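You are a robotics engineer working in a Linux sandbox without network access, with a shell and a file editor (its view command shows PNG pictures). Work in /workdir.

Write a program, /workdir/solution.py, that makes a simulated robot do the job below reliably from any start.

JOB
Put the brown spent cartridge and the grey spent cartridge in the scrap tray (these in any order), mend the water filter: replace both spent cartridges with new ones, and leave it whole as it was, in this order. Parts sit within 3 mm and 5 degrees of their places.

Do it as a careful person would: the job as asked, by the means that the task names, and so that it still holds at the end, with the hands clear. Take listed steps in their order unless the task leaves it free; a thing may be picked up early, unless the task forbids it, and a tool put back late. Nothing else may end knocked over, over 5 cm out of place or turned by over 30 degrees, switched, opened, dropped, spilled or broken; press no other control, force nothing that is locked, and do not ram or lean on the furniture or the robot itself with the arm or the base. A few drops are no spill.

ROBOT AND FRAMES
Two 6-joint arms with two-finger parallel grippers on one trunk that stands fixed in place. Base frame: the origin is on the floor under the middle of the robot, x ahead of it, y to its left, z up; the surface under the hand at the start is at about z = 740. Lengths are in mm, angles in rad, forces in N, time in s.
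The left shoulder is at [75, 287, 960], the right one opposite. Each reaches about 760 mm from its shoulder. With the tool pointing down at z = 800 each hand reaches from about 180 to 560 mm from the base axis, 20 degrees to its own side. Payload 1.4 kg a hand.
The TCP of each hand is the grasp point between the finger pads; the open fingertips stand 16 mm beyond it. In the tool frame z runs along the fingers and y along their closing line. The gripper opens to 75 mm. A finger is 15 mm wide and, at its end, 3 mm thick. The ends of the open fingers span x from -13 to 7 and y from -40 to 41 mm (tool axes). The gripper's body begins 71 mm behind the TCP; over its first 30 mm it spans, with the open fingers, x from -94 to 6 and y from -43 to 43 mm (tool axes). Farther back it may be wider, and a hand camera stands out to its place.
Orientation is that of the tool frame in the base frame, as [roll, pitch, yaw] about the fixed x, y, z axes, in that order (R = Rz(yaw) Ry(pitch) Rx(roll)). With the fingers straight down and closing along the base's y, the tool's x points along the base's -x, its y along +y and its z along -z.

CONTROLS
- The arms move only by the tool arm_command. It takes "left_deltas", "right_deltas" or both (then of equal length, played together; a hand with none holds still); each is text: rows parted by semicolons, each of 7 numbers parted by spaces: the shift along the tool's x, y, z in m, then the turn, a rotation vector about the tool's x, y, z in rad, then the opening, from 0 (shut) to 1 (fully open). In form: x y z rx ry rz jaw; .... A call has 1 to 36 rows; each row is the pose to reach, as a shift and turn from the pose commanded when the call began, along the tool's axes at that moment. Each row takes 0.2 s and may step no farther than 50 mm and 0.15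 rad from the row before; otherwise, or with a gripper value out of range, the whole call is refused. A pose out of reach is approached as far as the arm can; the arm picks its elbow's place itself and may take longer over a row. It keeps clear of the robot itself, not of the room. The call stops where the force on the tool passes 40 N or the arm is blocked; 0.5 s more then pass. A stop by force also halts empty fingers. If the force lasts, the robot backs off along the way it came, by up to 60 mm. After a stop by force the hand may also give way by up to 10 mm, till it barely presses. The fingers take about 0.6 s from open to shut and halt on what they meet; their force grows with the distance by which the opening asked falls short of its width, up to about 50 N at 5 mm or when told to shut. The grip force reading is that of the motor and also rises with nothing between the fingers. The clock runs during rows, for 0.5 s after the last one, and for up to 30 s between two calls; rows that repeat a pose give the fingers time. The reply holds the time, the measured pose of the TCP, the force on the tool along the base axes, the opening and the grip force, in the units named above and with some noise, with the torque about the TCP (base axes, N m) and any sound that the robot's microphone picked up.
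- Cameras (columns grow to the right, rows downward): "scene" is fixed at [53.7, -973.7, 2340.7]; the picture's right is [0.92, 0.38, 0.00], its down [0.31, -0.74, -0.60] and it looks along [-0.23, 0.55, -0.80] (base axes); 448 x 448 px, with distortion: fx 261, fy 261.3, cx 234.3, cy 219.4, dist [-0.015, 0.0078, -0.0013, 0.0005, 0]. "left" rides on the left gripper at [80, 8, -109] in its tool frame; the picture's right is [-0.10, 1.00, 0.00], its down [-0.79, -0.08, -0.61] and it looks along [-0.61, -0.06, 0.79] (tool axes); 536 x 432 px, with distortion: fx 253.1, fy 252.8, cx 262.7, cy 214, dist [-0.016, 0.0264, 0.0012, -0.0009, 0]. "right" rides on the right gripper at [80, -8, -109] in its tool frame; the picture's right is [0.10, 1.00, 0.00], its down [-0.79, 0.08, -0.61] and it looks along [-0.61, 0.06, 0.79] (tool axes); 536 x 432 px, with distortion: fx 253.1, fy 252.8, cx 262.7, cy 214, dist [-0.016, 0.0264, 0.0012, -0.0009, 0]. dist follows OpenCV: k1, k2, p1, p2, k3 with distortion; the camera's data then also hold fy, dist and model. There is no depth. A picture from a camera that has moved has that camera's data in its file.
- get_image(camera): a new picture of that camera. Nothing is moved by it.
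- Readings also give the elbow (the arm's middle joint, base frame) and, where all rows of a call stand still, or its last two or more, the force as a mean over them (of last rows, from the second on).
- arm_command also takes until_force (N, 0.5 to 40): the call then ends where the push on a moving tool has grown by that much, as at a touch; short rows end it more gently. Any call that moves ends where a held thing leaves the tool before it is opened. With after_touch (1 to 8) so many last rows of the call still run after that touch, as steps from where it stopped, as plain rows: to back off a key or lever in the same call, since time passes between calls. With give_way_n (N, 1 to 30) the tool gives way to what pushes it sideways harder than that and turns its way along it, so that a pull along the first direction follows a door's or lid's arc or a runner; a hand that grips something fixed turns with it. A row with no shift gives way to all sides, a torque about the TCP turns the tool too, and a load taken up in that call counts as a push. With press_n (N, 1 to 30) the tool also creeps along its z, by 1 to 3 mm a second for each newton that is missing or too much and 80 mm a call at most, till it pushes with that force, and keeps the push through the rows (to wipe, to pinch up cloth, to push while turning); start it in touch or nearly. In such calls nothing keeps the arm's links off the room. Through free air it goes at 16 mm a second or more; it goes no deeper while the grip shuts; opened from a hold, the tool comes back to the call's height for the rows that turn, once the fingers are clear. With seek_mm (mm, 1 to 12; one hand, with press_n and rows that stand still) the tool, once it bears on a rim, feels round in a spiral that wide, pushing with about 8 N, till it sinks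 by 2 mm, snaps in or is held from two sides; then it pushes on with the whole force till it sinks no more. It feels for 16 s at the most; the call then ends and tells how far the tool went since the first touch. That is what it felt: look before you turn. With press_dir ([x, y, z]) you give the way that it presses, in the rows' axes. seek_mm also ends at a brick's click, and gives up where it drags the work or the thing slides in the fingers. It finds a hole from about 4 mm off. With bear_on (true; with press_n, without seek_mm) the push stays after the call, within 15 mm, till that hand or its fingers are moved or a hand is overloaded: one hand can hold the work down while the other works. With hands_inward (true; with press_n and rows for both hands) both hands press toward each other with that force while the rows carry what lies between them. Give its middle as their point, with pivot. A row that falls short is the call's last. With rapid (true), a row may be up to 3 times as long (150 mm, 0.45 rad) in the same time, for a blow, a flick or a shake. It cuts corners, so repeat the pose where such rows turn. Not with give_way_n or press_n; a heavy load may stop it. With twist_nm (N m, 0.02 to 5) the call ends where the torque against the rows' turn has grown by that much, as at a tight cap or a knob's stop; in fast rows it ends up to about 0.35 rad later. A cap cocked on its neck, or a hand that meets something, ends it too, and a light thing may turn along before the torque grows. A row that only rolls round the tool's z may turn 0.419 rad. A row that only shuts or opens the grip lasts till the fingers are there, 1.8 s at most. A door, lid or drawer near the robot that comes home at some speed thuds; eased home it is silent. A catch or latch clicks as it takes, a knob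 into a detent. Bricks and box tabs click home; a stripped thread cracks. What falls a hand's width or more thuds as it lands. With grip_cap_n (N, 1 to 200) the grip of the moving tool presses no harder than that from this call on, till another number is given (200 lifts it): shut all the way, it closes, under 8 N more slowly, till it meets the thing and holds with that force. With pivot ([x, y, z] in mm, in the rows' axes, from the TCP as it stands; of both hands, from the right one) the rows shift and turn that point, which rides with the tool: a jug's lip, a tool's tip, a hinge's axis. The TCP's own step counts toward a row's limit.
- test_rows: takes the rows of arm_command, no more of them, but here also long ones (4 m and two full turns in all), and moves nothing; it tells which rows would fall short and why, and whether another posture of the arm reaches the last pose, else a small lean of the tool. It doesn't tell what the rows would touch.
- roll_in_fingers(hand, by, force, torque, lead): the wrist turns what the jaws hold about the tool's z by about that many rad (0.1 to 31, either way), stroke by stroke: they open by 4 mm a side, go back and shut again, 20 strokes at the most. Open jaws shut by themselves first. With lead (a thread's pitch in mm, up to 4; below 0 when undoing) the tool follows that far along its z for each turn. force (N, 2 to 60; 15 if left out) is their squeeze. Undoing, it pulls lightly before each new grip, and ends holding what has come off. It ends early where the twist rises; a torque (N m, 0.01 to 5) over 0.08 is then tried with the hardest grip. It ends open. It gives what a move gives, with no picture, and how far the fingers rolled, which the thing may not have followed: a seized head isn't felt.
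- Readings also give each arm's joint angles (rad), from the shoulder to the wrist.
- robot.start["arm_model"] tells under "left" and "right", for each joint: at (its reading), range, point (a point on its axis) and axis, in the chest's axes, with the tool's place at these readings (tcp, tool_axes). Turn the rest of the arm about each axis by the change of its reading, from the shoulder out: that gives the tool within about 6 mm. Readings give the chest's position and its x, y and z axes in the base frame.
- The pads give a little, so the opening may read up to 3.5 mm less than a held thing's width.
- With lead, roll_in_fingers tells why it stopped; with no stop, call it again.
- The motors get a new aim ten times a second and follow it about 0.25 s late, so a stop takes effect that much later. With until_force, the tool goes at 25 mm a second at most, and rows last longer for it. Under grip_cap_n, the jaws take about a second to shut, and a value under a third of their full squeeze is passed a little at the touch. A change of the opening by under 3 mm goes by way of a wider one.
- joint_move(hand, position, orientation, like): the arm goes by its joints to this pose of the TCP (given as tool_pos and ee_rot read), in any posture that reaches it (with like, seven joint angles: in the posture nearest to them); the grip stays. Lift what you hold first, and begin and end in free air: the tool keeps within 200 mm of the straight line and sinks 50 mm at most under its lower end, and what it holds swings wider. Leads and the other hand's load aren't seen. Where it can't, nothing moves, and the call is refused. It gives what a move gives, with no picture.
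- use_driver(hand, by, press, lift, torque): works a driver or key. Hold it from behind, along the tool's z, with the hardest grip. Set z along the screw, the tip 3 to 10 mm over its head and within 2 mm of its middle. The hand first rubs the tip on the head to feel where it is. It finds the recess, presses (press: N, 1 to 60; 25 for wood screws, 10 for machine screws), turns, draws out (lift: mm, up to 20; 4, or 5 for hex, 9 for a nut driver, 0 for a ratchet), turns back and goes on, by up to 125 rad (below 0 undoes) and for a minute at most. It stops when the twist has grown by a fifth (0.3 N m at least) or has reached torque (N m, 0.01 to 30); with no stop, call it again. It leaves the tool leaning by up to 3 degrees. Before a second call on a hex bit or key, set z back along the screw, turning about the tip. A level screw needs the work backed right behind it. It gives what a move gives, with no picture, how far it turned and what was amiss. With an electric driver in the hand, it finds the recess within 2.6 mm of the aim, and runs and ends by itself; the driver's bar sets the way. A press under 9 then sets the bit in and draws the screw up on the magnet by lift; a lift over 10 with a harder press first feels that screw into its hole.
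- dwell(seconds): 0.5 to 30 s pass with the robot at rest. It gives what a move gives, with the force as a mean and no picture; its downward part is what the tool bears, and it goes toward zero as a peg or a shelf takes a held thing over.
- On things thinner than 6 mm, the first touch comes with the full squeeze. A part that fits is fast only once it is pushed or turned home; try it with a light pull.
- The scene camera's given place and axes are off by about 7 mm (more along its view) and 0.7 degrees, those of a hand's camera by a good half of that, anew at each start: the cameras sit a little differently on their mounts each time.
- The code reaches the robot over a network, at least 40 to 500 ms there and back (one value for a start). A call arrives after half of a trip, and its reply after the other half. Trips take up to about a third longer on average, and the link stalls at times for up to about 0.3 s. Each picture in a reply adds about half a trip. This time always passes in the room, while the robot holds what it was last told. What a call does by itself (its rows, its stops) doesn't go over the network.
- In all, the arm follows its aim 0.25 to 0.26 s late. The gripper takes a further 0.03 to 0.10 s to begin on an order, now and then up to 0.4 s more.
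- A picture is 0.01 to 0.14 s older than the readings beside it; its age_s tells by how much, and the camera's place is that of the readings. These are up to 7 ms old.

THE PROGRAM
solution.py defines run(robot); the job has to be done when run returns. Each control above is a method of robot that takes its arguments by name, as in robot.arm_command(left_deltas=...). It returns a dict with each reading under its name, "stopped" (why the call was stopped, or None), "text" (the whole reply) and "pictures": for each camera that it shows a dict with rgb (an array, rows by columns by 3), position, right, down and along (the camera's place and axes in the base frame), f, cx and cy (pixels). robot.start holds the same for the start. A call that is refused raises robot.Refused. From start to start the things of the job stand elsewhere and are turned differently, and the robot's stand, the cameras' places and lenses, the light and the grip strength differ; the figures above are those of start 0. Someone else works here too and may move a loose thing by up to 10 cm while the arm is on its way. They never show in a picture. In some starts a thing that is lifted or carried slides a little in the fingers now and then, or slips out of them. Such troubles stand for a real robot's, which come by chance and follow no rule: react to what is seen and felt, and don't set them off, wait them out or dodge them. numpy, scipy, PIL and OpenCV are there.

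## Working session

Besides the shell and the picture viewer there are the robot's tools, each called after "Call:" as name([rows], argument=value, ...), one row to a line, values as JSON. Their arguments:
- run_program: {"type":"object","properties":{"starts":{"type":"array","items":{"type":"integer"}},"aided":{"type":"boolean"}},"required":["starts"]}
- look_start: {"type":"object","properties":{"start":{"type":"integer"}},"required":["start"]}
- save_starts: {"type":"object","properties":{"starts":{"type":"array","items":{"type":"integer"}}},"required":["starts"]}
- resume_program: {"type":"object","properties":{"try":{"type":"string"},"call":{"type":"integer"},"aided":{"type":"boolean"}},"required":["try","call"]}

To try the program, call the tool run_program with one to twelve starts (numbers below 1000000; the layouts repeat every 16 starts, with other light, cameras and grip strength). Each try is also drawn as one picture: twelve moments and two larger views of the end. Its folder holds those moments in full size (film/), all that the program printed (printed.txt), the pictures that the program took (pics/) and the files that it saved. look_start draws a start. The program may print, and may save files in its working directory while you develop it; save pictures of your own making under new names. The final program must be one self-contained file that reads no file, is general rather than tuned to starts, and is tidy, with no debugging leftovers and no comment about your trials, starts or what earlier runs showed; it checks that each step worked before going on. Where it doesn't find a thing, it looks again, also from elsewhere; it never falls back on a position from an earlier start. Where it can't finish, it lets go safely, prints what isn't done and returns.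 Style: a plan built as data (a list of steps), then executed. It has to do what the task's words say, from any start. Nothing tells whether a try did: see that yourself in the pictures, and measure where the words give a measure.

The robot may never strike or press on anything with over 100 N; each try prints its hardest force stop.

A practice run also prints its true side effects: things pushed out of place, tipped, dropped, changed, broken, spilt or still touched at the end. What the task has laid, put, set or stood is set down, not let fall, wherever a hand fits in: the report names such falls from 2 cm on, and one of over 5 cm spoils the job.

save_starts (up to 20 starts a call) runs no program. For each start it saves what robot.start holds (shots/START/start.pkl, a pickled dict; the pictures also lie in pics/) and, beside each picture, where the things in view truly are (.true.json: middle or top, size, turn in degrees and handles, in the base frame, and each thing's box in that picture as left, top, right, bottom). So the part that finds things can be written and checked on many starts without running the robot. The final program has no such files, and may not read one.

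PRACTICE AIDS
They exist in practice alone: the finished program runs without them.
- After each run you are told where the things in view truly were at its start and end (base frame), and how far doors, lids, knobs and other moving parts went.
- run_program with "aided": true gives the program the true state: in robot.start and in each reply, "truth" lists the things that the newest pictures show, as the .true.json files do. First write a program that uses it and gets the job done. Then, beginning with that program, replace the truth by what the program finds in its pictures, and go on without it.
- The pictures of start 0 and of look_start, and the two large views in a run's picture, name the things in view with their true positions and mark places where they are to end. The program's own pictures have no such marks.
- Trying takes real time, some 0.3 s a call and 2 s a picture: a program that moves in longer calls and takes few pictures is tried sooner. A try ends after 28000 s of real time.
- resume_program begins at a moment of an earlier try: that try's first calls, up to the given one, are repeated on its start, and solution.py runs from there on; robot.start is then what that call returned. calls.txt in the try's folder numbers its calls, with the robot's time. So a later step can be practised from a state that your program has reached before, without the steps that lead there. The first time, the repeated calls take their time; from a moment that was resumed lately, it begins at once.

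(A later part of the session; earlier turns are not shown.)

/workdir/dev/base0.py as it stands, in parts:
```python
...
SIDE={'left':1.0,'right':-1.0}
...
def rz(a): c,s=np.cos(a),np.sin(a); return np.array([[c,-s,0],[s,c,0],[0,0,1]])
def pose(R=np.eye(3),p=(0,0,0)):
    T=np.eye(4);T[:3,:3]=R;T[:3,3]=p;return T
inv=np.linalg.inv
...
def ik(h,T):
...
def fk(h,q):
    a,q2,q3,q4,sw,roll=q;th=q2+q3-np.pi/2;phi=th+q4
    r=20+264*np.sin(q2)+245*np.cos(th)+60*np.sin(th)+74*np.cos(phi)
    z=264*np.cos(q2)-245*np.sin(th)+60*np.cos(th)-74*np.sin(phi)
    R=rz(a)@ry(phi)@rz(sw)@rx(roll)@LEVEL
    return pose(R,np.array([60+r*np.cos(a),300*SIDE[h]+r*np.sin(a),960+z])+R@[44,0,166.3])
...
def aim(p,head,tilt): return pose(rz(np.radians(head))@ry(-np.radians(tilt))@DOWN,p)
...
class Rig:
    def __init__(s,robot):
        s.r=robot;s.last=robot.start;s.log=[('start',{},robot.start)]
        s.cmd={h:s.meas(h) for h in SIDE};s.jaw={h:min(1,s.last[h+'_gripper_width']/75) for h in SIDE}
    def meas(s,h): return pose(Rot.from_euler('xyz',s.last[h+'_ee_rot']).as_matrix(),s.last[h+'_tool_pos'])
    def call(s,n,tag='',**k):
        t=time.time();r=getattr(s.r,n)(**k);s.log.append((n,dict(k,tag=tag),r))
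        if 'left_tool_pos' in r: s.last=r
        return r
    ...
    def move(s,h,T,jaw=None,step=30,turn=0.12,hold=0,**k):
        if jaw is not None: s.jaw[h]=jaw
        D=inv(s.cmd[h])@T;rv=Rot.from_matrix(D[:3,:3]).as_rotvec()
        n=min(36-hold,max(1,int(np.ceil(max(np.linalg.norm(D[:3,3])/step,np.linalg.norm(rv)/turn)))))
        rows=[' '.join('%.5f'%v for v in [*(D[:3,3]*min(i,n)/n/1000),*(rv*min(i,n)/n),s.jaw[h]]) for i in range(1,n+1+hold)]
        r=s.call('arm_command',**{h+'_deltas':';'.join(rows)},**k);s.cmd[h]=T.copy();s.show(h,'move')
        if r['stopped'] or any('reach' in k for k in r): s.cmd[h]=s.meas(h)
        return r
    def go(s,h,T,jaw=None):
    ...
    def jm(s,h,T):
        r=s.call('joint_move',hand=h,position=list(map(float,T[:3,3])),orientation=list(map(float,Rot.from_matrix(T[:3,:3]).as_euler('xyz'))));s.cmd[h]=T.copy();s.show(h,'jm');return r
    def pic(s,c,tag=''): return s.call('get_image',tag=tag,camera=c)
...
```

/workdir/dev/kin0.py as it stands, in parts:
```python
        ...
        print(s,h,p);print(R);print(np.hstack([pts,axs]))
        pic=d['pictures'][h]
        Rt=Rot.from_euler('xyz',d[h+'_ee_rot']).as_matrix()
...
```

View /workdir/dev/m.png

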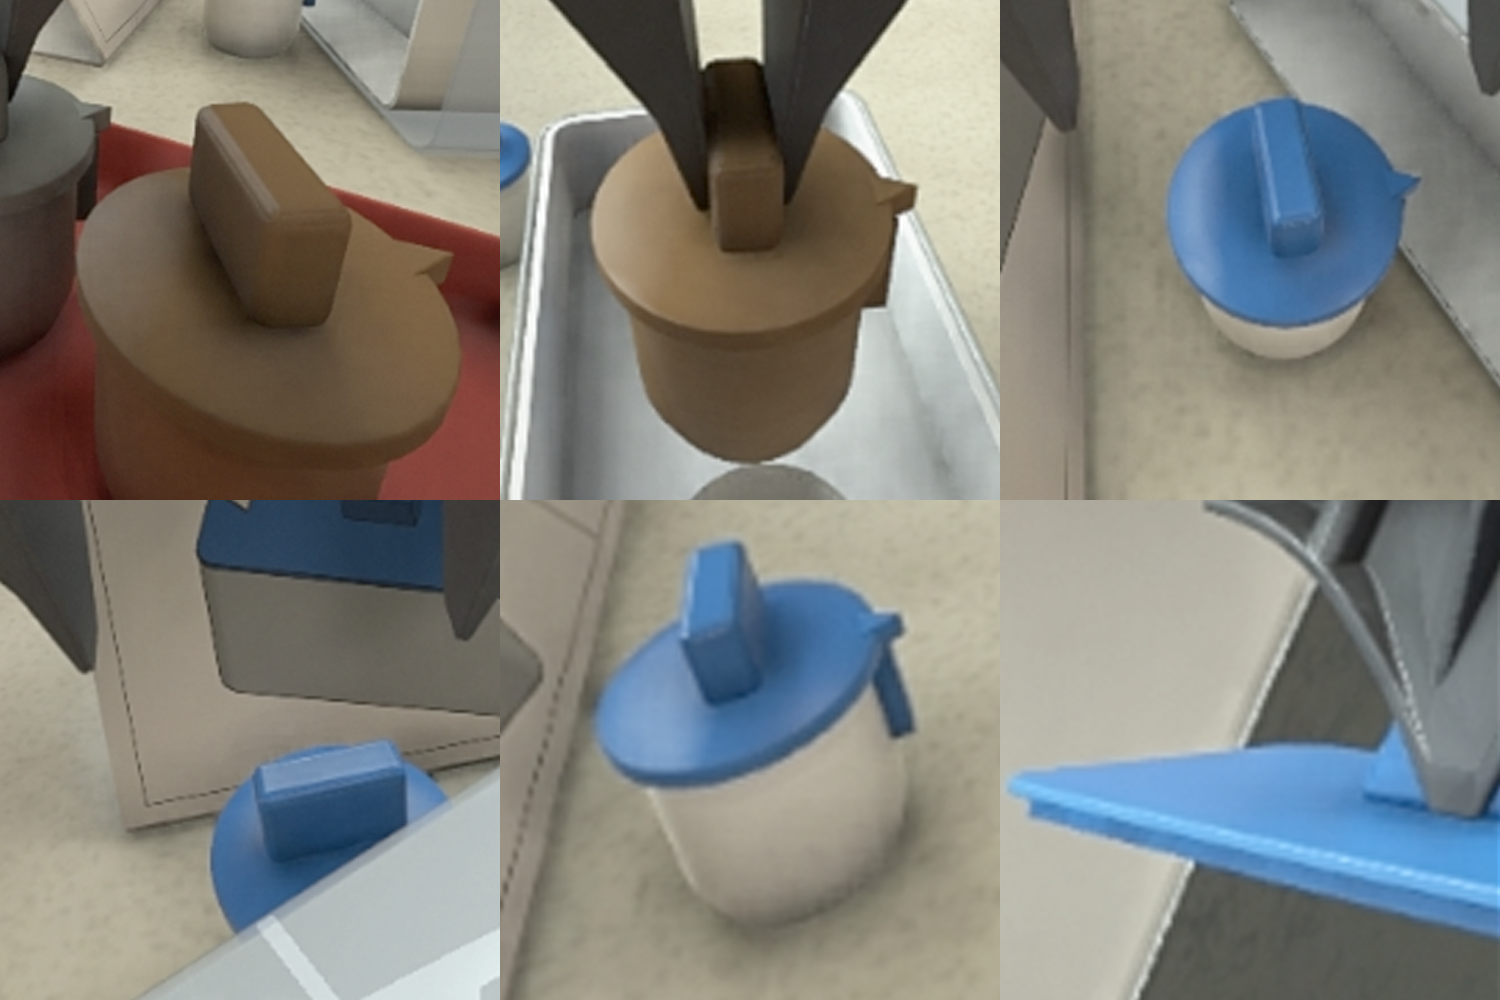

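```bash
cd /workdir; cat > dev/grid.py <<'E'
import sys,cv2,numpy as np
a=[]
for f in sys.argv[2:]:
    im=cv2.imread(f);k=3;x0,y0=40,170
    i=cv2.warpAffine(im,np.array([[k,0,-k*x0],[0,k,-k*y0]],float),(k*460,k*262),flags=cv2.INTER_CUBIC)
    i=(255*(i/255.)**0.55).astype(np.uint8)
    for x in range(40,500,20):
        for y in range(180,432,20): cv2.circle(i,(k*(x-x0),k*(y-y0)),1,(0,0,255),-1)
        cv2.putText(i,str(x),(k*(x-x0)-12,12),0,0.4,(0,0,255),1)
    for y in range(180,432,20): cv2.putText(i,str(y),(2,k*(y-y0)+4),0,0.4,(0,0,255),1)
    a.append(i)
cv2.imwrite(sys.argv[1],np.vstack(a))
E
python3 dev/grid.py dev/m.png runs/006_start4/pics/105_left.png runs/006_start4/pics/052_left.png
```

```text
(no output)
```

View /workdir/dev/m.png

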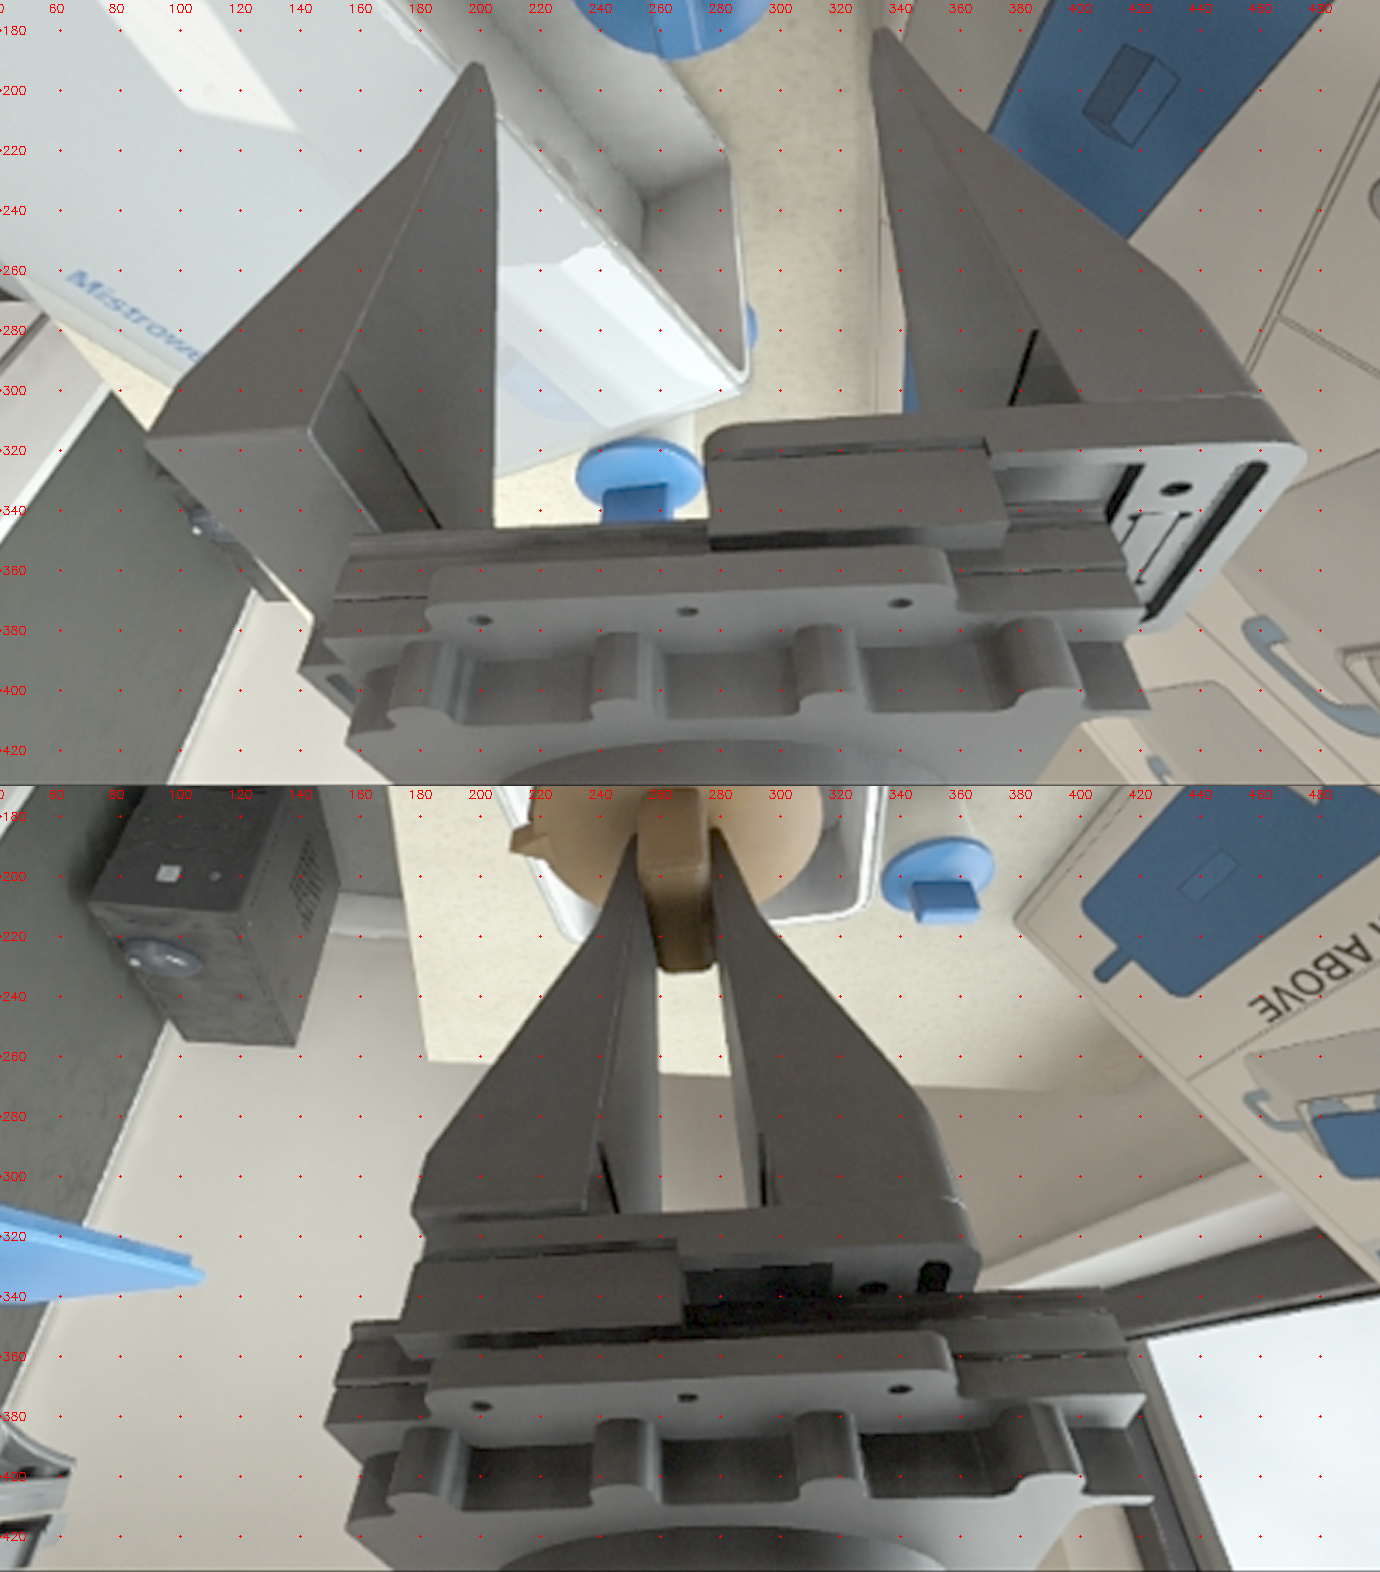

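```bash
cd /workdir; cat > dev/e4.py <<'E'
def rq(r,h):
    q=np.delete(np.array(r[h+'_joint angles']),2);s=SIDE[h]
    return np.array([-s*q[0],q[1],q[2],q[3],s*(q[4]-np.pi/2),-s*q[5]])
def jrows(g,h,qs,**k):
    Ds=[inv(g.cmd[h])@fk(h,q) for q in qs]
    rows=[' '.join('%.6f'%v for v in [*(D[:3,3]/1000),*Rot.from_matrix(D[:3,:3]).as_rotvec(),g.jaw[h]]) for D in Ds]
    r=g.call('arm_command',**{h+'_deltas':';'.join(rows)},**k);g.cmd[h]=fk(h,qs[-1])
    ex={k:v for k,v in r.items() if 'reach' in k or 'stopped in' in k}
    if ex: print(ex);g.cmd[h]=g.meas(h)
    return r
def main(g):
    np.set_printoptions(precision=1)
    h='right';rng=np.random.default_rng(0)
    print('fk',fk(h,rq(g.last,h))[:3,3]-g.meas(h)[:3,3])
    q0=np.array([-0.3,0.9,0.9,1.0,0,0]);g.go(h,fk(h,q0))
    def rep(tag,q): print(tag,1000*(rq(g.last,h)-q),1000*(ik(h,g.meas(h))-q),g.meas(h)[:3,3]-fk(h,q)[:3,3],g.last[h+'_contact_force'])
    for d in (0.1,0,0.03,0,0.01,0.02,0.01,0,-0.005,-0.01,-0.015,-0.02):
        q=q0+d;p=ik(h,g.cmd[h]);jrows(g,h,[p+(q-p)*i/4 for i in range(1,5)]);rep(d,q)
    g.call('dwell',seconds=1);rep('dw',q);g.call('dwell',seconds=4);rep('dw',q)
    for t in range(4):
        q=q0+rng.normal(0,.08,6);p=ik(h,g.cmd[h]);jrows(g,h,[p+(q-p)*i/6 for i in range(1,7)]);rep('mv',q)
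        jrows(g,h,[q+a*np.array([1,1,-1,1.5,1.5,1.5])*0.001 for a in (12,-10,8,-7,6,-5,4,-3,0)]);rep('  dith',q)
    for q3 in (0.6,0.5,0.45,0.4,0.35,0.3,0.26):
        q=np.array([-0.3,1.4,q3,0.5,0,0]);p=ik(h,g.cmd[h]);n=12 if q3==0.6 else 3;jrows(g,h,[p+(q-p)*i/n for i in range(1,n+1)]);rep(q3,q)
    for q4 in (1.35,1.4,1.45,1.5,1.53):
        q=np.array([-0.3,0.9,0.7,q4,0,0]);p=ik(h,g.cmd[h]);n=12 if q4==1.35 else 3;jrows(g,h,[p+(q-p)*i/n for i in range(1,n+1)]);rep(q4,q)
    for q6 in (1.9,2.0,2.05):
        q=np.array([-0.3,0.9,0.7,1.2,0,q6]);p=ik(h,g.cmd[h]);n=16 if q6==1.9 else 3;jrows(g,h,[p+(q-p)*i/n for i in range(1,n+1)]);rep(q6,q)
    print(g.call('test_rows',right_deltas='0 0 0 0 0 0 1; 0 0 -0.3 0 0 0 1'))
E
cat dev/base0.py dev/e4.py > solution.py
```

```text
(no output)
```

Call:
run_program(starts=[4])

```text
start 4: the program crashed; ended at 57 s after 30 calls; force stops 0; side effects: none; picture: runs/007_start4/film.png
truly, at the start (base frame, mm): spent cartridge middle [380.0, -61.0, 828.0], turned -24.0 degrees; scrap tray top [308.0, 293.0, 744.0], turned -45.0 degrees; spent cartridge middle [462.0, -98.0, 828.0], turned -24.0 degrees; filter jug middle [433.0, -82.0, 811.0], turned -24.0 degrees; new cartridge middle [487.0, 143.0, 783.0], turned -40.0 degrees; new cartridge middle [644.0, -58.0, 783.0], turned 55.0 degrees; jug lid middle [411.0, -72.0, 894.0], turned -24.0 degrees; scrap tray middle [308.0, 293.0, 755.0], turned -45.0 degrees; leaflet middle [701.0, 168.0, 873.0], turned -41.0 degrees
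truly, at the end (base frame, mm): scrap tray top [308.0, 293.0, 744.0], turned -45.0 degrees; spent cartridge middle [462.0, -98.0, 828.0], turned -24.0 degrees; filter jug middle [433.0, -82.0, 811.0], turned -24.0 degrees; new cartridge middle [487.0, 143.0, 783.0], turned -40.0 degrees; new cartridge middle [644.0, -58.0, 783.0], turned 55.0 degrees; jug lid middle [411.0, -72.0, 894.0], turned -24.0 degrees; scrap tray middle [308.0, 293.0, 755.0], turned -45.0 degrees; leaflet middle [701.0, 168.0, 873.0], turned -41.0 degrees
] [3.4, -0.9, 0.6]
mv [-5.1 -2.4  3.8 -1.4  2.6 -2.9] [-3.7 -2.   0.4  2.1  2.2 -2.2] [-0.9 -1.4  0.8] [-10.9, 2.9, -2.3]
  dith [-0.1 -6.4 10.8 -1.4  0.6 -0.9] [ 0.5 -7.4 13.5 -3.6  1.2 -1.9] [-1.7  0.9 -0.1] [-11.5, 3.0, -1.7]
mv [ -3.3 -17.8  25.3  -3.8   2.7   3.7] [ -3.4 -16.9  23.8  -2.2   3.6   2.7] [-3.8 -0.4  1.6] [-1.6, -0.1, -0.7]
  dith [-1.3  0.2 -5.7  7.2 -0.3 -0.3] [-1.1 -0.4 -5.2  7.1  0.5 -1.6] [-0.5 -0.5  1.4] [3.2, -0.3, 0.7]
mv [  1.   21.5 -18.3   7.6  -3.7  -2.7] [  1.3  23.6 -23.1  11.3  -4.   -2. ] [ 1.  -0.6 -5.9] [-9.6, 5.1, -3.4]
  dith [ 1.   2.5  2.7 -2.4  1.3 -2.7] [ 0.8  2.7  0.9 -0.7  2.5 -4. ] [ 0.2  0.6 -1.7] [10.1, -5.3, 1.3]
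mv [ -6.9 -23.4  12.3  -6.3   6.   -9.1] [ -7.1 -24.1  13.5  -7.4   6.2  -9. ] [ 0.1 -3.   7.8] [7.3, -2.1, 1.2]
  dith [ 0.1 -0.4 -1.7  5.7  1.   1.9] [-0.3 -0.7 -1.8  6.2  1.1  0.8] [-0.9  0.3  0.8] [-10.9, 2.8, -1.2]
0.6 [  0.  -49.   16.   -1.   10.8  -3. ] [  0.  -49.8  16.7  -1.3  11.3  -3.4] [ 6.6 -0.2 25. ] [-3.5, 0.7, 4.6]
0.5 [  3.  -16.   32.  -11.    1.8   0. ] [  3.  -17.3  33.2 -10.3   0.5   1.2] [-1.6  2.7 -0.2] [-8.9, 3.3, 1.7]
0.45 [-2.  -7.  21.  -8.   3.8  0. ] [-1.4 -3.7 11.6 -1.3  2.7  0.9] [-1.6  0.1 -2. ] [4.8, -1.8, -2.7]
0.4 [ 2.  -4.  10.  -1.   1.8  0. ] [ 0.9  6.1 -8.9 10.4  2.  -0.4] [-0.9  1.2 -2. ] [-3.7, 1.4, -0.7]
0.35 [  3.  -18.   39.  -18.   -0.2  -2. ] [ 2.4 -8.6 20.5 -8.4 -0.  -1.3] [-0.4  1.8 -1.4] [4.5, -2.4, -1.2]
0.3 [  3.  -16.   40.  -18.    1.8   2. ] [  3.9 -19.1  44.6 -20.9  -0.    2.7] [-0.2  3.  -2.2] [4.3, -1.5, -1.7]
Traceback (most recent call last):
  File "solution.py", line 71, in run
    try: main(g)
         ~~~~^^^
  File "solution.py", line 96, in main
    q=np.array([-0.3,1.4,q3,0.5,0,0]);p=ik(h,g.cmd[h]);n=12 if q3==0.6 else 3;jrows(g,h,[p+(q-p)*i/n for i in range(1,n+1)]);rep(q3,q)
                                                                                                                             ~~~^^^^^^
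  File "solution.py", line 88, in rep
    def rep(tag,q): print(tag,1000*(rq(g.last,h)-q),1000*(ik(h,g.meas(h))-q),g.meas(h)[:3,3]-fk(h,q)[:3,3],g.last[h+'_contact_force'])
                                                          ~~~~~~~~~~~~~~~^~
TypeError: unsupported operand type(s) for -: 'NoneType' and 'float'
```

```bash
cd /workdir; head -16 $(ls -d runs/* | tail -1)/printed.txt
```

```text
fk [-0.1 -0.2  0.3]
1 go right t 4.8 p [ 552.5 -454.3  888.4] err [-2.4 -1.2  2.7] [-0.   0.5  0.3] F [-8.4, 2.9, -1.8] w 75.3 0.0 None {}
0.1 [ -1.  -21.   30.  -25.   -4.2  -4. ] [ -1.3 -21.7  30.3 -25.5  -3.5  -4.4] [ 0.2 -1.4  2. ] [7.0, -2.3, -0.1]
0 [  7.   18.  -12.   14.    3.8   3. ] [  6.   18.4 -11.9  14.1   4.1   4.4] [-0.7  4.4 -6.2] [-7.6, 2.1, -2.5]
0.03 [  1.   -1.  -10.    3.   -9.2   0. ] [  1.3  -0.2 -12.5   5.6 -10.   -1.1] [ 1.5 -1.5  3.3] [-5.5, 1.8, -1.1]
0 [ 2.   8.   2.   5.  -0.2  0. ] [1.7 7.3 2.  5.3 0.5 0.3] [-1.9  1.6 -4.4] [5.9, -2.2, 0.5]
0.01 [-3.  -1.  -4.   2.   0.8 -5. ] [-3.8  1.6 -8.7  4.7  1.1 -5.5] [ 0.3 -2.2  1.6] [5.4, -1.3, 0.9]
0.02 [-3.  -4.  -5.   5.   0.8 -1. ] [-3.6 -3.4 -5.2  3.7  1.5 -2.7] [ 0.2 -1.8  3. ] [-4.7, 1.6, -0.9]
0.01 [  4.    8.  -11.   13.    1.8   4. ] [  3.2  10.1 -14.7  14.    1.5   3.2] [-0.   2.1 -1.2] [-9.2, 3.6, -2.6]
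0 [  5.   15.  -13.   12.    3.8   0. ] [  3.7  12.6 -10.3  11.3   4.1  -1.6] [-0.4  2.8 -3.7] [-4.8, 1.9, -2.0]
-0.005 [ 1.   7.  -3.   7.   2.8  0. ] [ 1.   9.8 -7.  10.8  3.2 -0.1] [-1.3  1.5 -3.3] [-1.5, 0.4, -0.9]
-0.01 [ 3.   7.  -2.   7.   0.8 -2. ] [ 2.6  6.2  0.3  7.   0.5 -1. ] [-1.6  2.  -3.5] [-1.0, 0.5, 0.1]
-0.015 [ 1.   5.   3.   3.   4.8 -1. ] [ 1.4  4.9  2.7  3.7  4.4 -2.7] [-1.3  1.8 -3.5] [8.1, -3.1, 0.5]
-0.02 [ 1.   7.  -6.   6.   2.8 -1. ] [ 1.3  5.7 -6.6  6.   1.9 -0.4] [ 0.1  1.  -1.2] [11.0, -3.6, 1.2]
dw [ 1.   7.  -4.   4.   2.8 -1. ] [ 1.4  4.   0.6  1.4  2.7 -2.2] [-0.3  1.2 -2.3] [2.0, -0.3, 0.8]
dw [ 1.   7.  -2.   4.   2.8 -1. ] [ 1.2  6.2 -3.6  5.6  1.9 -0.6] [-0.5  1.1 -2.3] [3.4, -0.9, 0.6]
```

```bash
cd /workdir; cat > dev/e5.py <<'E'
def park(h): return fk(h,[0.8*SIDE[h],-0.3,1.7,1.3,0,0])
def cam_of(h,T):
    s=SIDE[h];r=np.array([-0.098*s,0.995,0]);a=np.array([-0.609,-0.06*s,0.791]);return T@pose(np.c_[r,np.cross(a,r),a],[80,8*s,-109])
def views(h,c,n,rng,dist,zmin):
    out=[]
    for _ in range(60000):
        q=rng.uniform([-1.3,-0.4,0.35,0.3,-0.7,-1.8],[1.3,1.6,2.2,1.48,0.7,1.8]);T=fk(h,q);C=cam_of(h,T)
        p=(inv(C)@[*c,1])[:3];d=np.linalg.norm(p)
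        if not(dist[0]<d<dist[1] and p[2]>0 and abs(p[0]/p[2])<0.5 and -0.6<p[1]/p[2]<-0.25): continue
        if T[2,3]<zmin or C[2,3]<max(zmin,940)+40 or (T@[-94,0,-71,1])[2]<max(zmin,930)+30 or T[2,3]>1060: continue
        out.append(q)
        if len(out)==n: break
    return [fk(h,q) for q in sorted(out,key=lambda q:q[5])]
def main(g):
    Rig.show=lambda *a:None
    rng=np.random.default_rng(int(g.last['left_tool_pos'][0]*10))
    th=[t for t in g.r.start['truth'] if 'centre' in t];lid=[t for t in th if 'lid' in t['name']][0]
    for h in SIDE: g.go(h,park(h))
    for h in SIDE:
        for i,T in enumerate(views(h,lid['centre'],14,rng,(150,330),945)):
            g.go(h,T,jaw=[1,0,1,0.6,0.25][i%5]);g.call('dwell',seconds=1);g.pic(h,'lid')
        g.go(h,park(h),jaw=1)
    h='right';x,y=lid['centre'][:2];yaw=lid['yaw']
    if yaw<-90: yaw+=180
    g.go(h,aim([x,y,950],yaw,5));g.move(h,aim([x,y,902],yaw,5),step=5);g.move(h,g.cmd[h],jaw=0);g.pic(h,'held')
    g.move(h,aim([x,y,950],yaw,5),step=5);g.pic(h,'held');g.go(h,aim([400,-450,980],yaw-30,0));g.call('dwell',seconds=1);g.pic(h,'held')
    h='left'
    for i,T in enumerate(views(h,lid['centre'],8,rng,(120,260),915)):
        g.go(h,T);g.call('dwell',seconds=1);g.pic(h,'open')
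E
cat dev/base0.py dev/e5.py > solution.py
```

```text
(no output)
```

Call:
run_program(starts=[0,1,2,4,10,13], aided=true)

```text
start 0: the program ran to its end; ended at 267 s after 121 calls; force stops 0; side effects: wf lid is still touched; picture: runs/008_start0/film.png
truly, at the start (base frame, mm): scrap tray top [308.0, 294.0, 744.0], turned -45.0 degrees; filter jug middle [438.0, -61.0, 811.0], turned -69.0 degrees; new cartridge middle [732.0, -81.0, 783.0], turned -53.0 degrees; new cartridge middle [617.0, 26.0, 783.0], turned -83.0 degrees; jug lid middle [430.0, -38.0, 894.0], turned -69.0 degrees; scrap tray middle [308.0, 294.0, 755.0], turned -45.0 degrees
truly, at the end (base frame, mm): spent cartridge middle [416.0, -9.0, 828.0], turned -69.0 degrees; scrap tray top [308.0, 294.0, 744.0], turned -45.0 degrees; spent cartridge middle [448.0, -93.0, 828.0], turned -69.0 degrees; filter jug middle [438.0, -61.0, 811.0], turned -69.0 degrees; new cartridge middle [732.0, -81.0, 783.0], turned -53.0 degrees; new cartridge middle [617.0, 26.0, 783.0], turned -83.0 degrees; jug lid middle [398.0, -443.0, 961.0], turned -100.0 degrees; scrap tray middle [308.0, 294.0, 755.0], turned -45.0 degrees; leaflet middle [655.0, 307.0, 873.0], turned -53.0 degrees

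start 1: the program ran to its end; ended at 241 s after 120 calls; force stops 0; side effects: wf lid is still touched; picture: runs/008_start1/film.png
truly, at the start (base frame, mm): scrap tray top [718.0, 46.0, 744.0], turned -135.0 degrees; filter jug middle [416.0, 40.0, 811.0], turned -131.0 degrees; new cartridge middle [482.0, -89.0, 783.0], turned -77.0 degrees; new cartridge middle [446.0, -238.0, 783.0], turned 112.0 degrees; jug lid middle [432.0, 59.0, 894.0], turned -131.0 degrees
truly, at the end (base frame, mm): spent cartridge middle [470.0, 57.0, 828.0], turned -136.0 degrees; scrap tray top [718.0, 46.0, 744.0], turned -135.0 degrees; spent cartridge middle [407.0, -7.0, 828.0], turned -135.0 degrees; filter jug middle [432.0, 15.0, 811.0], turned -135.0 degrees; new cartridge middle [482.0, -89.0, 783.0], turned -77.0 degrees; new cartridge middle [446.0, -238.0, 783.0], turned 112.0 degrees; jug lid middle [429.0, -446.0, 957.0], turned -159.0 degrees; leaflet middle [679.0, -306.0, 873.0], turned -133.0 degrees; scrap tray middle [718.0, 46.0, 755.0], turned -135.0 degrees
NOT OK [432.  59. 950.] None

start 2: the program ran to its end; ended at 238 s after 120 calls; force stops 0; side effects: none; picture: runs/008_start2/film.png
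truly, at the start (base frame, mm): scrap tray top [308.0, 293.0, 744.0], turned -45.0 degrees; filter jug middle [429.0, 22.0, 811.0], turned -37.0 degrees; new cartridge middle [476.0, 187.0, 783.0], turned 168.0 degrees; new cartridge middle [633.0, -109.0, 783.0], turned 23.0 degrees; jug lid middle [409.0, 37.0, 894.0], turned -37.0 degrees; scrap tray middle [308.0, 293.0, 755.0], turned -45.0 degrees
truly, at the end (base frame, mm): filter jug middle [431.0, 23.0, 811.0], turned -37.0 degrees; new cartridge middle [476.0, 187.0, 783.0], turned 168.0 degrees; new cartridge middle [633.0, -109.0, 783.0], turned 23.0 degrees; jug lid middle [411.0, 38.0, 895.0], turned -37.0 degrees; scrap tray middle [308.0, 293.0, 755.0], turned -45.0 degrees; leaflet middle [716.0, 238.0, 873.0], turned -42.0 degrees
NOT OK [409.  37. 950.] None

start 4: the program ran to its end; ended at 257 s after 121 calls; force stops 0; side effects: wf lid is still touched; picture: runs/008_start4/film.png
truly, at the start (base frame, mm): spent cartridge middle [380.0, -61.0, 828.0], turned -24.0 degrees; scrap tray top [308.0, 293.0, 744.0], turned -45.0 degrees; spent cartridge middle [462.0, -98.0, 828.0], turned -24.0 degrees; filter jug middle [433.0, -82.0, 811.0], turned -24.0 degrees; new cartridge middle [487.0, 143.0, 783.0], turned -40.0 degrees; new cartridge middle [644.0, -58.0, 783.0], turned 55.0 degrees; jug lid middle [411.0, -72.0, 894.0], turned -24.0 degrees; scrap tray middle [308.0, 293.0, 755.0], turned -45.0 degrees; leaflet middle [701.0, 168.0, 873.0], turned -41.0 degrees
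truly, at the end (base frame, mm): spent cartridge middle [380.0, -61.0, 828.0], turned -24.0 degrees; scrap tray top [308.0, 293.0, 744.0], turned -45.0 degrees; spent cartridge middle [463.0, -98.0, 828.0], turned -24.0 degrees; filter jug middle [433.0, -82.0, 811.0], turned -24.0 degrees; new cartridge middle [487.0, 143.0, 783.0], turned -40.0 degrees; new cartridge middle [644.0, -58.0, 783.0], turned 55.0 degrees; jug lid middle [398.0, -448.0, 965.0], turned -54.0 degrees; scrap tray middle [308.0, 293.0, 755.0], turned -45.0 degrees; leaflet middle [701.0, 168.0, 873.0], turned -41.0 degrees

start 10: the program ran to its end; ended at 245 s after 120 calls; force stops 0; side effects: none; picture: runs/008_start10/film.png
truly, at the start (base frame, mm): spent cartridge middle [483.0, 79.0, 828.0], turned -144.0 degrees; scrap tray top [718.0, 117.0, 744.0], turned -135.0 degrees; spent cartridge middle [411.0, 26.0, 828.0], turned -144.0 degrees; filter jug middle [439.0, 43.0, 811.0], turned -144.0 degrees; new cartridge middle [598.0, -13.0, 783.0], turned 108.0 degrees; new cartridge middle [360.0, -339.0, 783.0], turned -77.0 degrees; jug lid middle [459.0, 58.0, 894.0], turned -144.0 degrees
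truly, at the end (base frame, mm): scrap tray top [718.0, 117.0, 744.0], turned -135.0 degrees; filter jug middle [439.0, 43.0, 811.0], turned -144.0 degrees; new cartridge middle [598.0, -13.0, 783.0], turned 108.0 degrees; new cartridge middle [360.0, -339.0, 783.0], turned -77.0 degrees; jug lid middle [459.0, 58.0, 894.0], turned -144.0 degrees; scrap tray middle [718.0, 117.0, 755.0], turned -135.0 degrees; leaflet middle [768.0, -200.0, 873.0], turned -134.0 degrees
NOT OK [459.  58. 950.] None

start 13: the program ran to its end; ended at 263 s after 121 calls; force stops 0; side effects: wf lid is still touched; picture: runs/008_start13/film.png
truly, at the start (base frame, mm): scrap tray top [308.0, 293.0, 744.0], turned -45.0 degrees; filter jug middle [412.0, -32.0, 811.0], turned -19.0 degrees; new cartridge middle [464.0, 173.0, 783.0], turned 33.0 degrees; new cartridge middle [714.0, -30.0, 783.0], turned -120.0 degrees; jug lid middle [389.0, -23.0, 894.0], turned -19.0 degrees; scrap tray middle [308.0, 293.0, 755.0], turned -45.0 degrees; leaflet middle [657.0, 269.0, 873.0], turned -43.0 degrees
truly, at the end (base frame, mm): spent cartridge middle [358.0, -16.0, 828.0], turned -19.0 degrees; spent cartridge middle [443.0, -45.0, 828.0], turned -19.0 degrees; filter jug middle [412.0, -32.0, 811.0], turned -19.0 degrees; new cartridge middle [464.0, 173.0, 783.0], turned 33.0 degrees; new cartridge middle [714.0, -30.0, 783.0], turned -120.0 degrees; jug lid middle [397.0, -438.0, 966.0], turned -50.0 degrees; scrap tray middle [308.0, 293.0, 755.0], turned -45.0 degrees; leaflet middle [657.0, 269.0, 873.0], turned -43.0 degrees
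```

```bash
cd /workdir; ls runs
```

```text
002_start1
003_start4
004_start4
005_start4
006_start4
007_start4
008_start0
008_start1
008_start10
008_start13
008_start2
008_start4
```

```bash
cd /workdir; cat > dev/vis0.py <<'E'
import sys;sys.path.insert(0,'/workdir/dev')
from base0 import *
from scipy import ndimage as ndi
from scipy.optimize import least_squares
def rq(r,h):
    q=np.delete(np.array(r[h+'_joint angles']),2);s=SIDE[h]
    return np.array([-s*q[0],q[1],q[2],q[3],s*(q[4]-np.pi/2),-s*q[5]])
def ap(T,P): return P@T[:3,:3].T+T[:3,3]
def ex(v): return pose(Rot.from_rotvec(v[3:]).as_matrix(),v[:3])
def lg(T): return np.r_[T[:3,3],Rot.from_matrix(T[:3,:3]).as_rotvec()]
class V:
    def __init__(s,p,h=None,last=None):
        s.rgb=p['rgb'].astype(np.float32);s.K=np.array([p['f'],p['fy'],p['cx'],p['cy'],*p['dist'][:4]])
        s.C=pose(Rot.from_matrix(np.c_[p['right'],p['down'],p['along']]).as_matrix(),p['position']);s.h=h
        if h in SIDE:
            s.T=pose(Rot.from_euler('xyz',last[h+'_ee_rot']).as_matrix(),last[h+'_tool_pos']);s.q=rq(last,h);s.w=last[h+'_gripper_width'];s.last=last
            m=np.ones(s.rgb.shape[:2],np.uint8);M=inv(s.C)@s.T
            for sg in(1,-1):
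                P=np.array([[x,sg*(s.w/2+y),z] for x,y,z in [(10,-7,22),(10,10,22),(-15,-7,22),(12,32,-70),(12,-7,-70),(-80,-9,-70),(12,32,-90)]])
                cv2.fillConvexPoly(m,cv2.convexHull(s.pr(ap(M,P)).astype(np.int32)),0)
            m[295:]=0;s.free=m
    def pr(s,P,K=None):
        f,fy,cx,cy,k1,k2,p1,p2=s.K if K is None else K
        z=np.maximum(P[...,2],1);x=np.clip(P[...,0]/z,-2,2);y=np.clip(P[...,1]/z,-2,2);r=x*x+y*y;k=1+k1*r+k2*r*r
        return np.stack([f*(x*k+2*p1*x*y+p2*(r+2*x*x))+cx,fy*(y*k+p1*(r+2*y*y)+2*p2*x*y)+cy],-1)
def samp(im,uv): return cv2.remap(im,uv[...,0].astype(np.float32),uv[...,1].astype(np.float32),cv2.INTER_LINEAR,borderMode=cv2.BORDER_REPLICATE)
def load(run):
    out=[];last=None
    for n,k,r in pickle.load(open(f'/workdir/runs/{run}/log.pkl','rb')):
        if 'left_tool_pos' in r: last=r
        for c,p in r['pictures'].items():
            v=V(p,c,last);v.tag=k.get('tag','start');v.truth=[t for t in r.get('truth',[]) if 'centre' in t];v.run=run;out.append(v)
    return out
def rrect(a,b,r,z,x0=0,n=6):
    t=np.linspace(0,np.pi/2,n);o=[]
    for k,(sx,sy) in enumerate([(1,1),(-1,1),(-1,-1),(1,-1)]):
        o.append(np.c_[x0+sx*(a-r)+r*np.cos(t+k*np.pi/2),sy*(b-r)+r*np.sin(t+k*np.pi/2),np.full(n,z)])
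    return np.vstack(o)
def ring(r,z,n=48): t=np.arange(n)*2*np.pi/n;return np.c_[r*np.cos(t),r*np.sin(t),np.full(n,z)]
def outline(pieces,M,gap=3,hide=None):
    """pieces: list of vertex arrays; returns piece, i0, i1, t. hide[k]= pieces that hide piece k"""
    hulls=[];out=[]
    for P in pieces:
        c=ap(M,P);u=(253*c[:,:2]/np.maximum(c[:,2:],15)).astype(np.float32);i=cv2.convexHull(u,returnPoints=False)[:,0];hulls.append((i,u[i],np.maximum(c[i,2],15)))
    off=np.cumsum([0]+[len(p) for p in pieces])
    for k,(i,u,z) in enumerate(hulls):
        d=np.linalg.norm(np.roll(u,-1,0)-u,axis=1);cum=np.r_[0,np.cumsum(d)];s=np.arange(0.5,cum[-1],gap);e=np.searchsorted(cum,s,'right')-1;t=(s-cum[e])/d[e];e1=(e+1)%len(i)
        uv=u[e]+(u[e1]-u[e])*t[:,None];t=t*z[e]/(t*z[e]+(1-t)*z[e1]);keep=np.abs(uv).max(1)<290
        for j in (hide[k] if hide else range(len(pieces))):
            if j!=k:
                w=hulls[j][1];ed=np.roll(w,-1,0)-w;n=np.c_[ed[:,1],-ed[:,0]];n/=np.linalg.norm(n,axis=1)[:,None]+1e-9
                keep&=(uv@n.T-(w*n).sum(1)).max(1)>1.5
        out.append(np.c_[np.full(len(t),k),off[k]+i[e],off[k]+i[e1],t][keep])
    return np.vstack(out)
def pts(pieces,o):
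    A=np.vstack(pieces);a=A[o[:,1].astype(int)];b=A[o[:,2].astype(int)];d=b-a
    return a+d*o[:,3:],d/np.linalg.norm(d,axis=1)[:,None]
def blue(c): return np.log((c[...,2]+12)/(c[...,0]+12))
def edges(v,M,P,D,L,feat,thr):
    uv=v.pr(ap(M,P));t=v.pr(ap(M,P+0.05*D))-uv;n=np.c_[t[:,1],-t[:,0]];n/=np.linalg.norm(n,axis=1)[:,None]+1e-12
    s=np.arange(-L-4,L+4.1,0.5);pr=samp(v.rgb,uv[:,None]+n[:,None]*s[:,None])
    g=ndi.gaussian_filter1d(pr,1.4,axis=1,order=1);sm=ndi.gaussian_filter1d(pr,1.0,axis=1)
    a,b=sm[:,:-8],sm[:,8:];c=feat(a,b);dv=(b-a);dv/=np.linalg.norm(dv,axis=2,keepdims=True)+1e-6
    m=np.linalg.norm(g,axis=2);pk=(m[:,4:-4]>=m[:,3:-5])&(m[:,4:-4]>m[:,5:-3])
    sc=pk*c*np.exp(-0.5*(s[4:-4]/L)**2)*np.sqrt(m[:,4:-4]);j=sc.argmax(1);r=np.arange(len(j))
    m0,m1,m2=m[r,j+3],m[r,j+4],m[r,j+5];d=s[j+4]+0.25*(m0-m2)/np.minimum(m0-2*m1+m2,-1e-6)
    hit=uv+n*d[:,None];H,W=v.free.shape
    good=(c[r,j]>thr)&pk[r,j]&(hit[:,0]>3)&(hit[:,0]<W-4)&(hit[:,1]>3)&(hit[:,1]<H-4)
    for p in (hit,uv): good&=v.free[np.clip(p[:,1],0,H-1).astype(int),np.clip(p[:,0],0,W-1).astype(int)]>0
    return hit,n,good
def fit(v,M,meas,Ls,sig=(30,30,30,.1,.1,.1)):
    M0=M.copy();sig=np.array(sig)
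    for L in Ls:
        o,P,hit,n=meas(v,M,L)
        if len(P)<10: return None,None
        for it in range(3):
            f=lambda M:((v.pr(ap(M,P))-hit)*n).sum(1)
            r=f(M);J=np.stack([(f(M@ex(e*1e-4))-r)/1e-4 for e in np.eye(6)],1);w=1/(1+(r/max(0.5,L/4))**2)/max(1,L/2)**2
            M=M@ex(-np.linalg.solve(J.T@(J*w[:,None])+np.diag(sig**-2.),J.T@(w*r)+lg(inv(M0)@M)/sig**2))
    return M,f(M)
def draw(v,M,P,hit=None,k=2):
    im=cv2.resize(v.rgb.astype(np.uint8)[...,::-1],None,fx=k,fy=k,interpolation=cv2.INTER_CUBIC)
    for p in v.pr(ap(M,P)): cv2.circle(im,tuple(((p+.5)*k*4-2).astype(int)),3,(0,0,255),-1,shift=2)
    if hit is not None:
        for p in hit: cv2.circle(im,tuple(((p+.5)*k*4-2).astype(int)),3,(0,255,0),-1,shift=2)
    return im
def mont(a,cols,f='/workdir/dev/m.png'):
    a=list(a)
    while len(a)%cols: a.append(a[0]*0)
    cv2.imwrite(f,np.vstack([np.hstack(a[i:i+cols]) for i in range(0,len(a),cols)]))
def bundle(vs,model,par,free,meas,L=2,intr=None,sig=None):
    """joint fit of shape parameters (and lens) with a free pose per view"""
    keys=sorted({(v.run,v.h) for v in vs});ni=len(intr or []);N=len(free)+ni*len(keys);A=np.eye(N)*1e-2;b=np.zeros(N);rs=[]
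    for v in vs:
        o,P,hit,n=meas(v,v.M,L);f=lambda M,P,K=None:((v.pr(ap(M,P),K)-hit)*n).sum(1);r=f(v.M,P);rs.append(r)
        Jp=np.stack([(f(v.M@ex(e*1e-4),P)-r)/1e-4 for e in np.eye(6)],1);Js=np.zeros((len(r),N))
        for i,k in enumerate(free): Js[:,i]=(f(v.M,pts(model({**par,k:par[k]+1e-2}),o)[0])-r)/1e-2
        for i,dk in enumerate(intr or []): Js[:,len(free)+ni*keys.index((v.run,v.h))+i]=(f(v.M,P,v.K+np.array(dk)*1e-2)-r)/1e-2
        w=1/(1+(r/0.4)**2);Hp=Jp.T@(Jp*w[:,None])+np.diag([1e-3]*3+[1e2]*3);X=Js.T@(Jp*w[:,None]);S=X@inv(Hp)
        A+=Js.T@(Js*w[:,None])-S@X.T;b+=Js.T@(w*r)-S@(Jp.T@(w*r))
    d=-np.linalg.solve(A,b)
    for i,k in enumerate(free): par[k]+=d[i]
    for v in vs:
        for i,dk in enumerate(intr or []): v.K=v.K+np.array(dk)*d[len(free)+ni*keys.index((v.run,v.h))+i]
        M=fit(v,v.M,meas,[3,2])[0]
        if M is not None: v.M=M
    print('med res %.3f'%np.median(np.abs(np.concatenate(rs))),{k:round(float(par[k]),2) for k in free})
E
cat > dev/lid0.py <<'E'
from vis0 import *
par=dict(a=114,b=59,r=16,z0=142,z1=146,ch=1.0,kx=0,ka=25,kb=9,kz=172,kr=3,t0=-104,t1=-80,tb=14)
def model(p):
    g=type('P',(),p)
    return [np.vstack([rrect(g.a,g.b,g.r,g.z0),rrect(g.a,g.b,g.r,g.z1-g.ch),rrect(g.a-g.ch,g.b-g.ch,g.r-g.ch,g.z1)]),
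      np.vstack([rrect(g.ka,g.kb,g.kr,g.z1,g.kx),rrect(g.ka,g.kb,g.kr,g.kz-1.5,g.kx),rrect(g.ka-1.5,g.kb-1.5,1.5,g.kz,g.kx)]),
      np.array([[g.t0,0,g.z1+.3],[g.t1,g.tb,g.z1+.3],[g.t1,-g.tb,g.z1+.3]]),np.vstack([rrect(27,10,1,135,138),rrect(27,10,1,30,138)])]
def meas(v,M,L):
    pc=model(par);o=outline(pc,M,hide=[[1,3],[],[1],[]]);o=o[o[:,0]<3]
    if L>3: o=o[o[:,0]!=1]
    P,D=pts(pc,o);sg=np.where(o[:,0]==2,-1,1)[:,None];kn=(o[:,:1]==1)
    hit,n,good=edges(v,M,P,D,L,lambda a,b:np.where(kn,np.linalg.norm(a-b,axis=2)/150,sg*(blue(a)-blue(b))),0.2)
    return o[good],P[good],hit[good],n[good]
def shift(v,M,pc):
    m=np.zeros(v.free.shape,np.float32)
    for P in pc: cv2.fillConvexPoly(m,cv2.convexHull(v.pr(ap(M,P)).astype(np.int32)),1)
    e=np.where(blue(v.rgb)>0.4,1,-1).astype(np.float32)*v.free
    c=cv2.matchTemplate(np.pad(e,40),m,cv2.TM_CCORR);y,x=np.unravel_index(c.argmax(),c.shape)
    return ex([0,0,0,-(y-40)/290,(x-40)/290,0])@M
if __name__=='__main__':
    vs=[]
    for s in (0,1,2,4,10,13):
        al=load(f'008_start{s}');t=[t for t in al[0].truth if 'lid' in t['name']][0];O=pose(rz(np.radians(t['yaw'])),t['centre'][:2]+[740])
        for v in al:
            if v.tag=='lid':
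                v.O=O;M=shift(v,inv(v.C)@O,model(par)[:2]);v.M,r=fit(v,M,meas,[16,10,6,4,3,2])
                if v.M is not None: vs.append(v)
    print(len(vs))
    fr=['b','r','z0','kx','ka','kb','kz','t0','t1','tb']
    for i in range(4): bundle(vs,model,par,fr,meas,3)
    for i in range(3): bundle(vs,model,par,fr,meas,2,[[1,1,0,0,0,0,0,0],[0,0,1,0,0,0,0,0],[0,0,0,1,0,0,0,0],[0,0,0,0,.002,0,0,0]])
    for v in vs[::14]: print(v.run,v.h,v.K[:4],round(v.K[4],4))
    mont([draw(v,v.M,pts(model(par),outline(model(par),v.M,hide=[[],[],[],[]]))[0],meas(v,v.M,2)[2],1) for v in vs[3::19]],3)
    pickle.dump([(v.run,v.h,v.q,v.T,v.C,v.M,v.O,v.last) for v in vs],open('lidposes.pkl','wb'))
E
cd dev; time python3 lid0.py
```

```text
168
med res 0.152 {'b': 58.93, 'r': 15.25, 'z0': 141.93, 'kx': 0.72, 'ka': 24.88, 'kb': 8.62, 'kz': 171.42, 't0': -106.67, 't1': -83.13, 'tb': 13.68}
med res 0.144 {'b': 58.89, 'r': 14.93, 'z0': 141.62, 'kx': 1.56, 'ka': 24.79, 'kb': 8.37, 'kz': 171.02, 't0': -107.87, 't1': -85.11, 'tb': 13.43}
med res 0.140 {'b': 58.88, 'r': 14.78, 'z0': 141.28, 'kx': 2.37, 'ka': 24.75, 'kb': 8.21, 'kz': 170.76, 't0': -108.37, 't1': -85.76, 'tb': 13.37}
med res 0.134 {'b': 58.89, 'r': 14.74, 'z0': 141.09, 'kx': 3.03, 'ka': 24.8, 'kb': 8.12, 'kz': 170.62, 't0': -108.56, 't1': -85.96, 'tb': 13.38}
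med res 0.130 {'b': 58.92, 'r': 14.72, 'z0': 140.95, 'kx': 3.6, 'ka': 24.87, 'kb': 8.06, 'kz': 170.51, 't0': -108.65, 't1': -86.05, 'tb': 13.39}
med res 0.125 {'b': 58.9, 'r': 14.72, 'z0': 140.89, 'kx': 4.05, 'ka': 24.88, 'kb': 8.03, 'kz': 170.43, 't0': -108.71, 't1': -86.1, 'tb': 13.39}
med res 0.121 {'b': 58.88, 'r': 14.71, 'z0': 140.84, 'kx': 4.38, 'ka': 24.85, 'kb': 8.03, 'kz': 170.34, 't0': -108.73, 't1': -86.14, 'tb': 13.39}
008_start0 left [250.94 250.64 262.58 209.94] -0.0091
008_start0 right [251.29 250.99 262.71 214.02] -0.0181
008_start1 left [253.29 252.99 261.73 211.9 ] -0.0144
008_start1 right [254.71 254.41 261.59 213.22] -0.0111
008_start2 left [251.95 251.65 262.23 212.08] -0.0162
008_start2 right [253.93 253.63 261.12 213.67] -0.0142
008_start4 left [252.76 252.46 261.82 212.29] -0.017
008_start4 right [254.91 254.61 263.96 212.77] -0.0148
008_start10 left [253.56 253.26 262.6  213.38] -0.0162
008_start10 right [253.72 253.42 262.82 214.18] -0.0178
008_start13 left [251.09 250.79 262.58 213.1 ] -0.0178
008_start13 right [252.5  252.2  261.58 214.69] -0.0196
real	0m21.972s
user	0m22.302s
sys	0m0.612s
```

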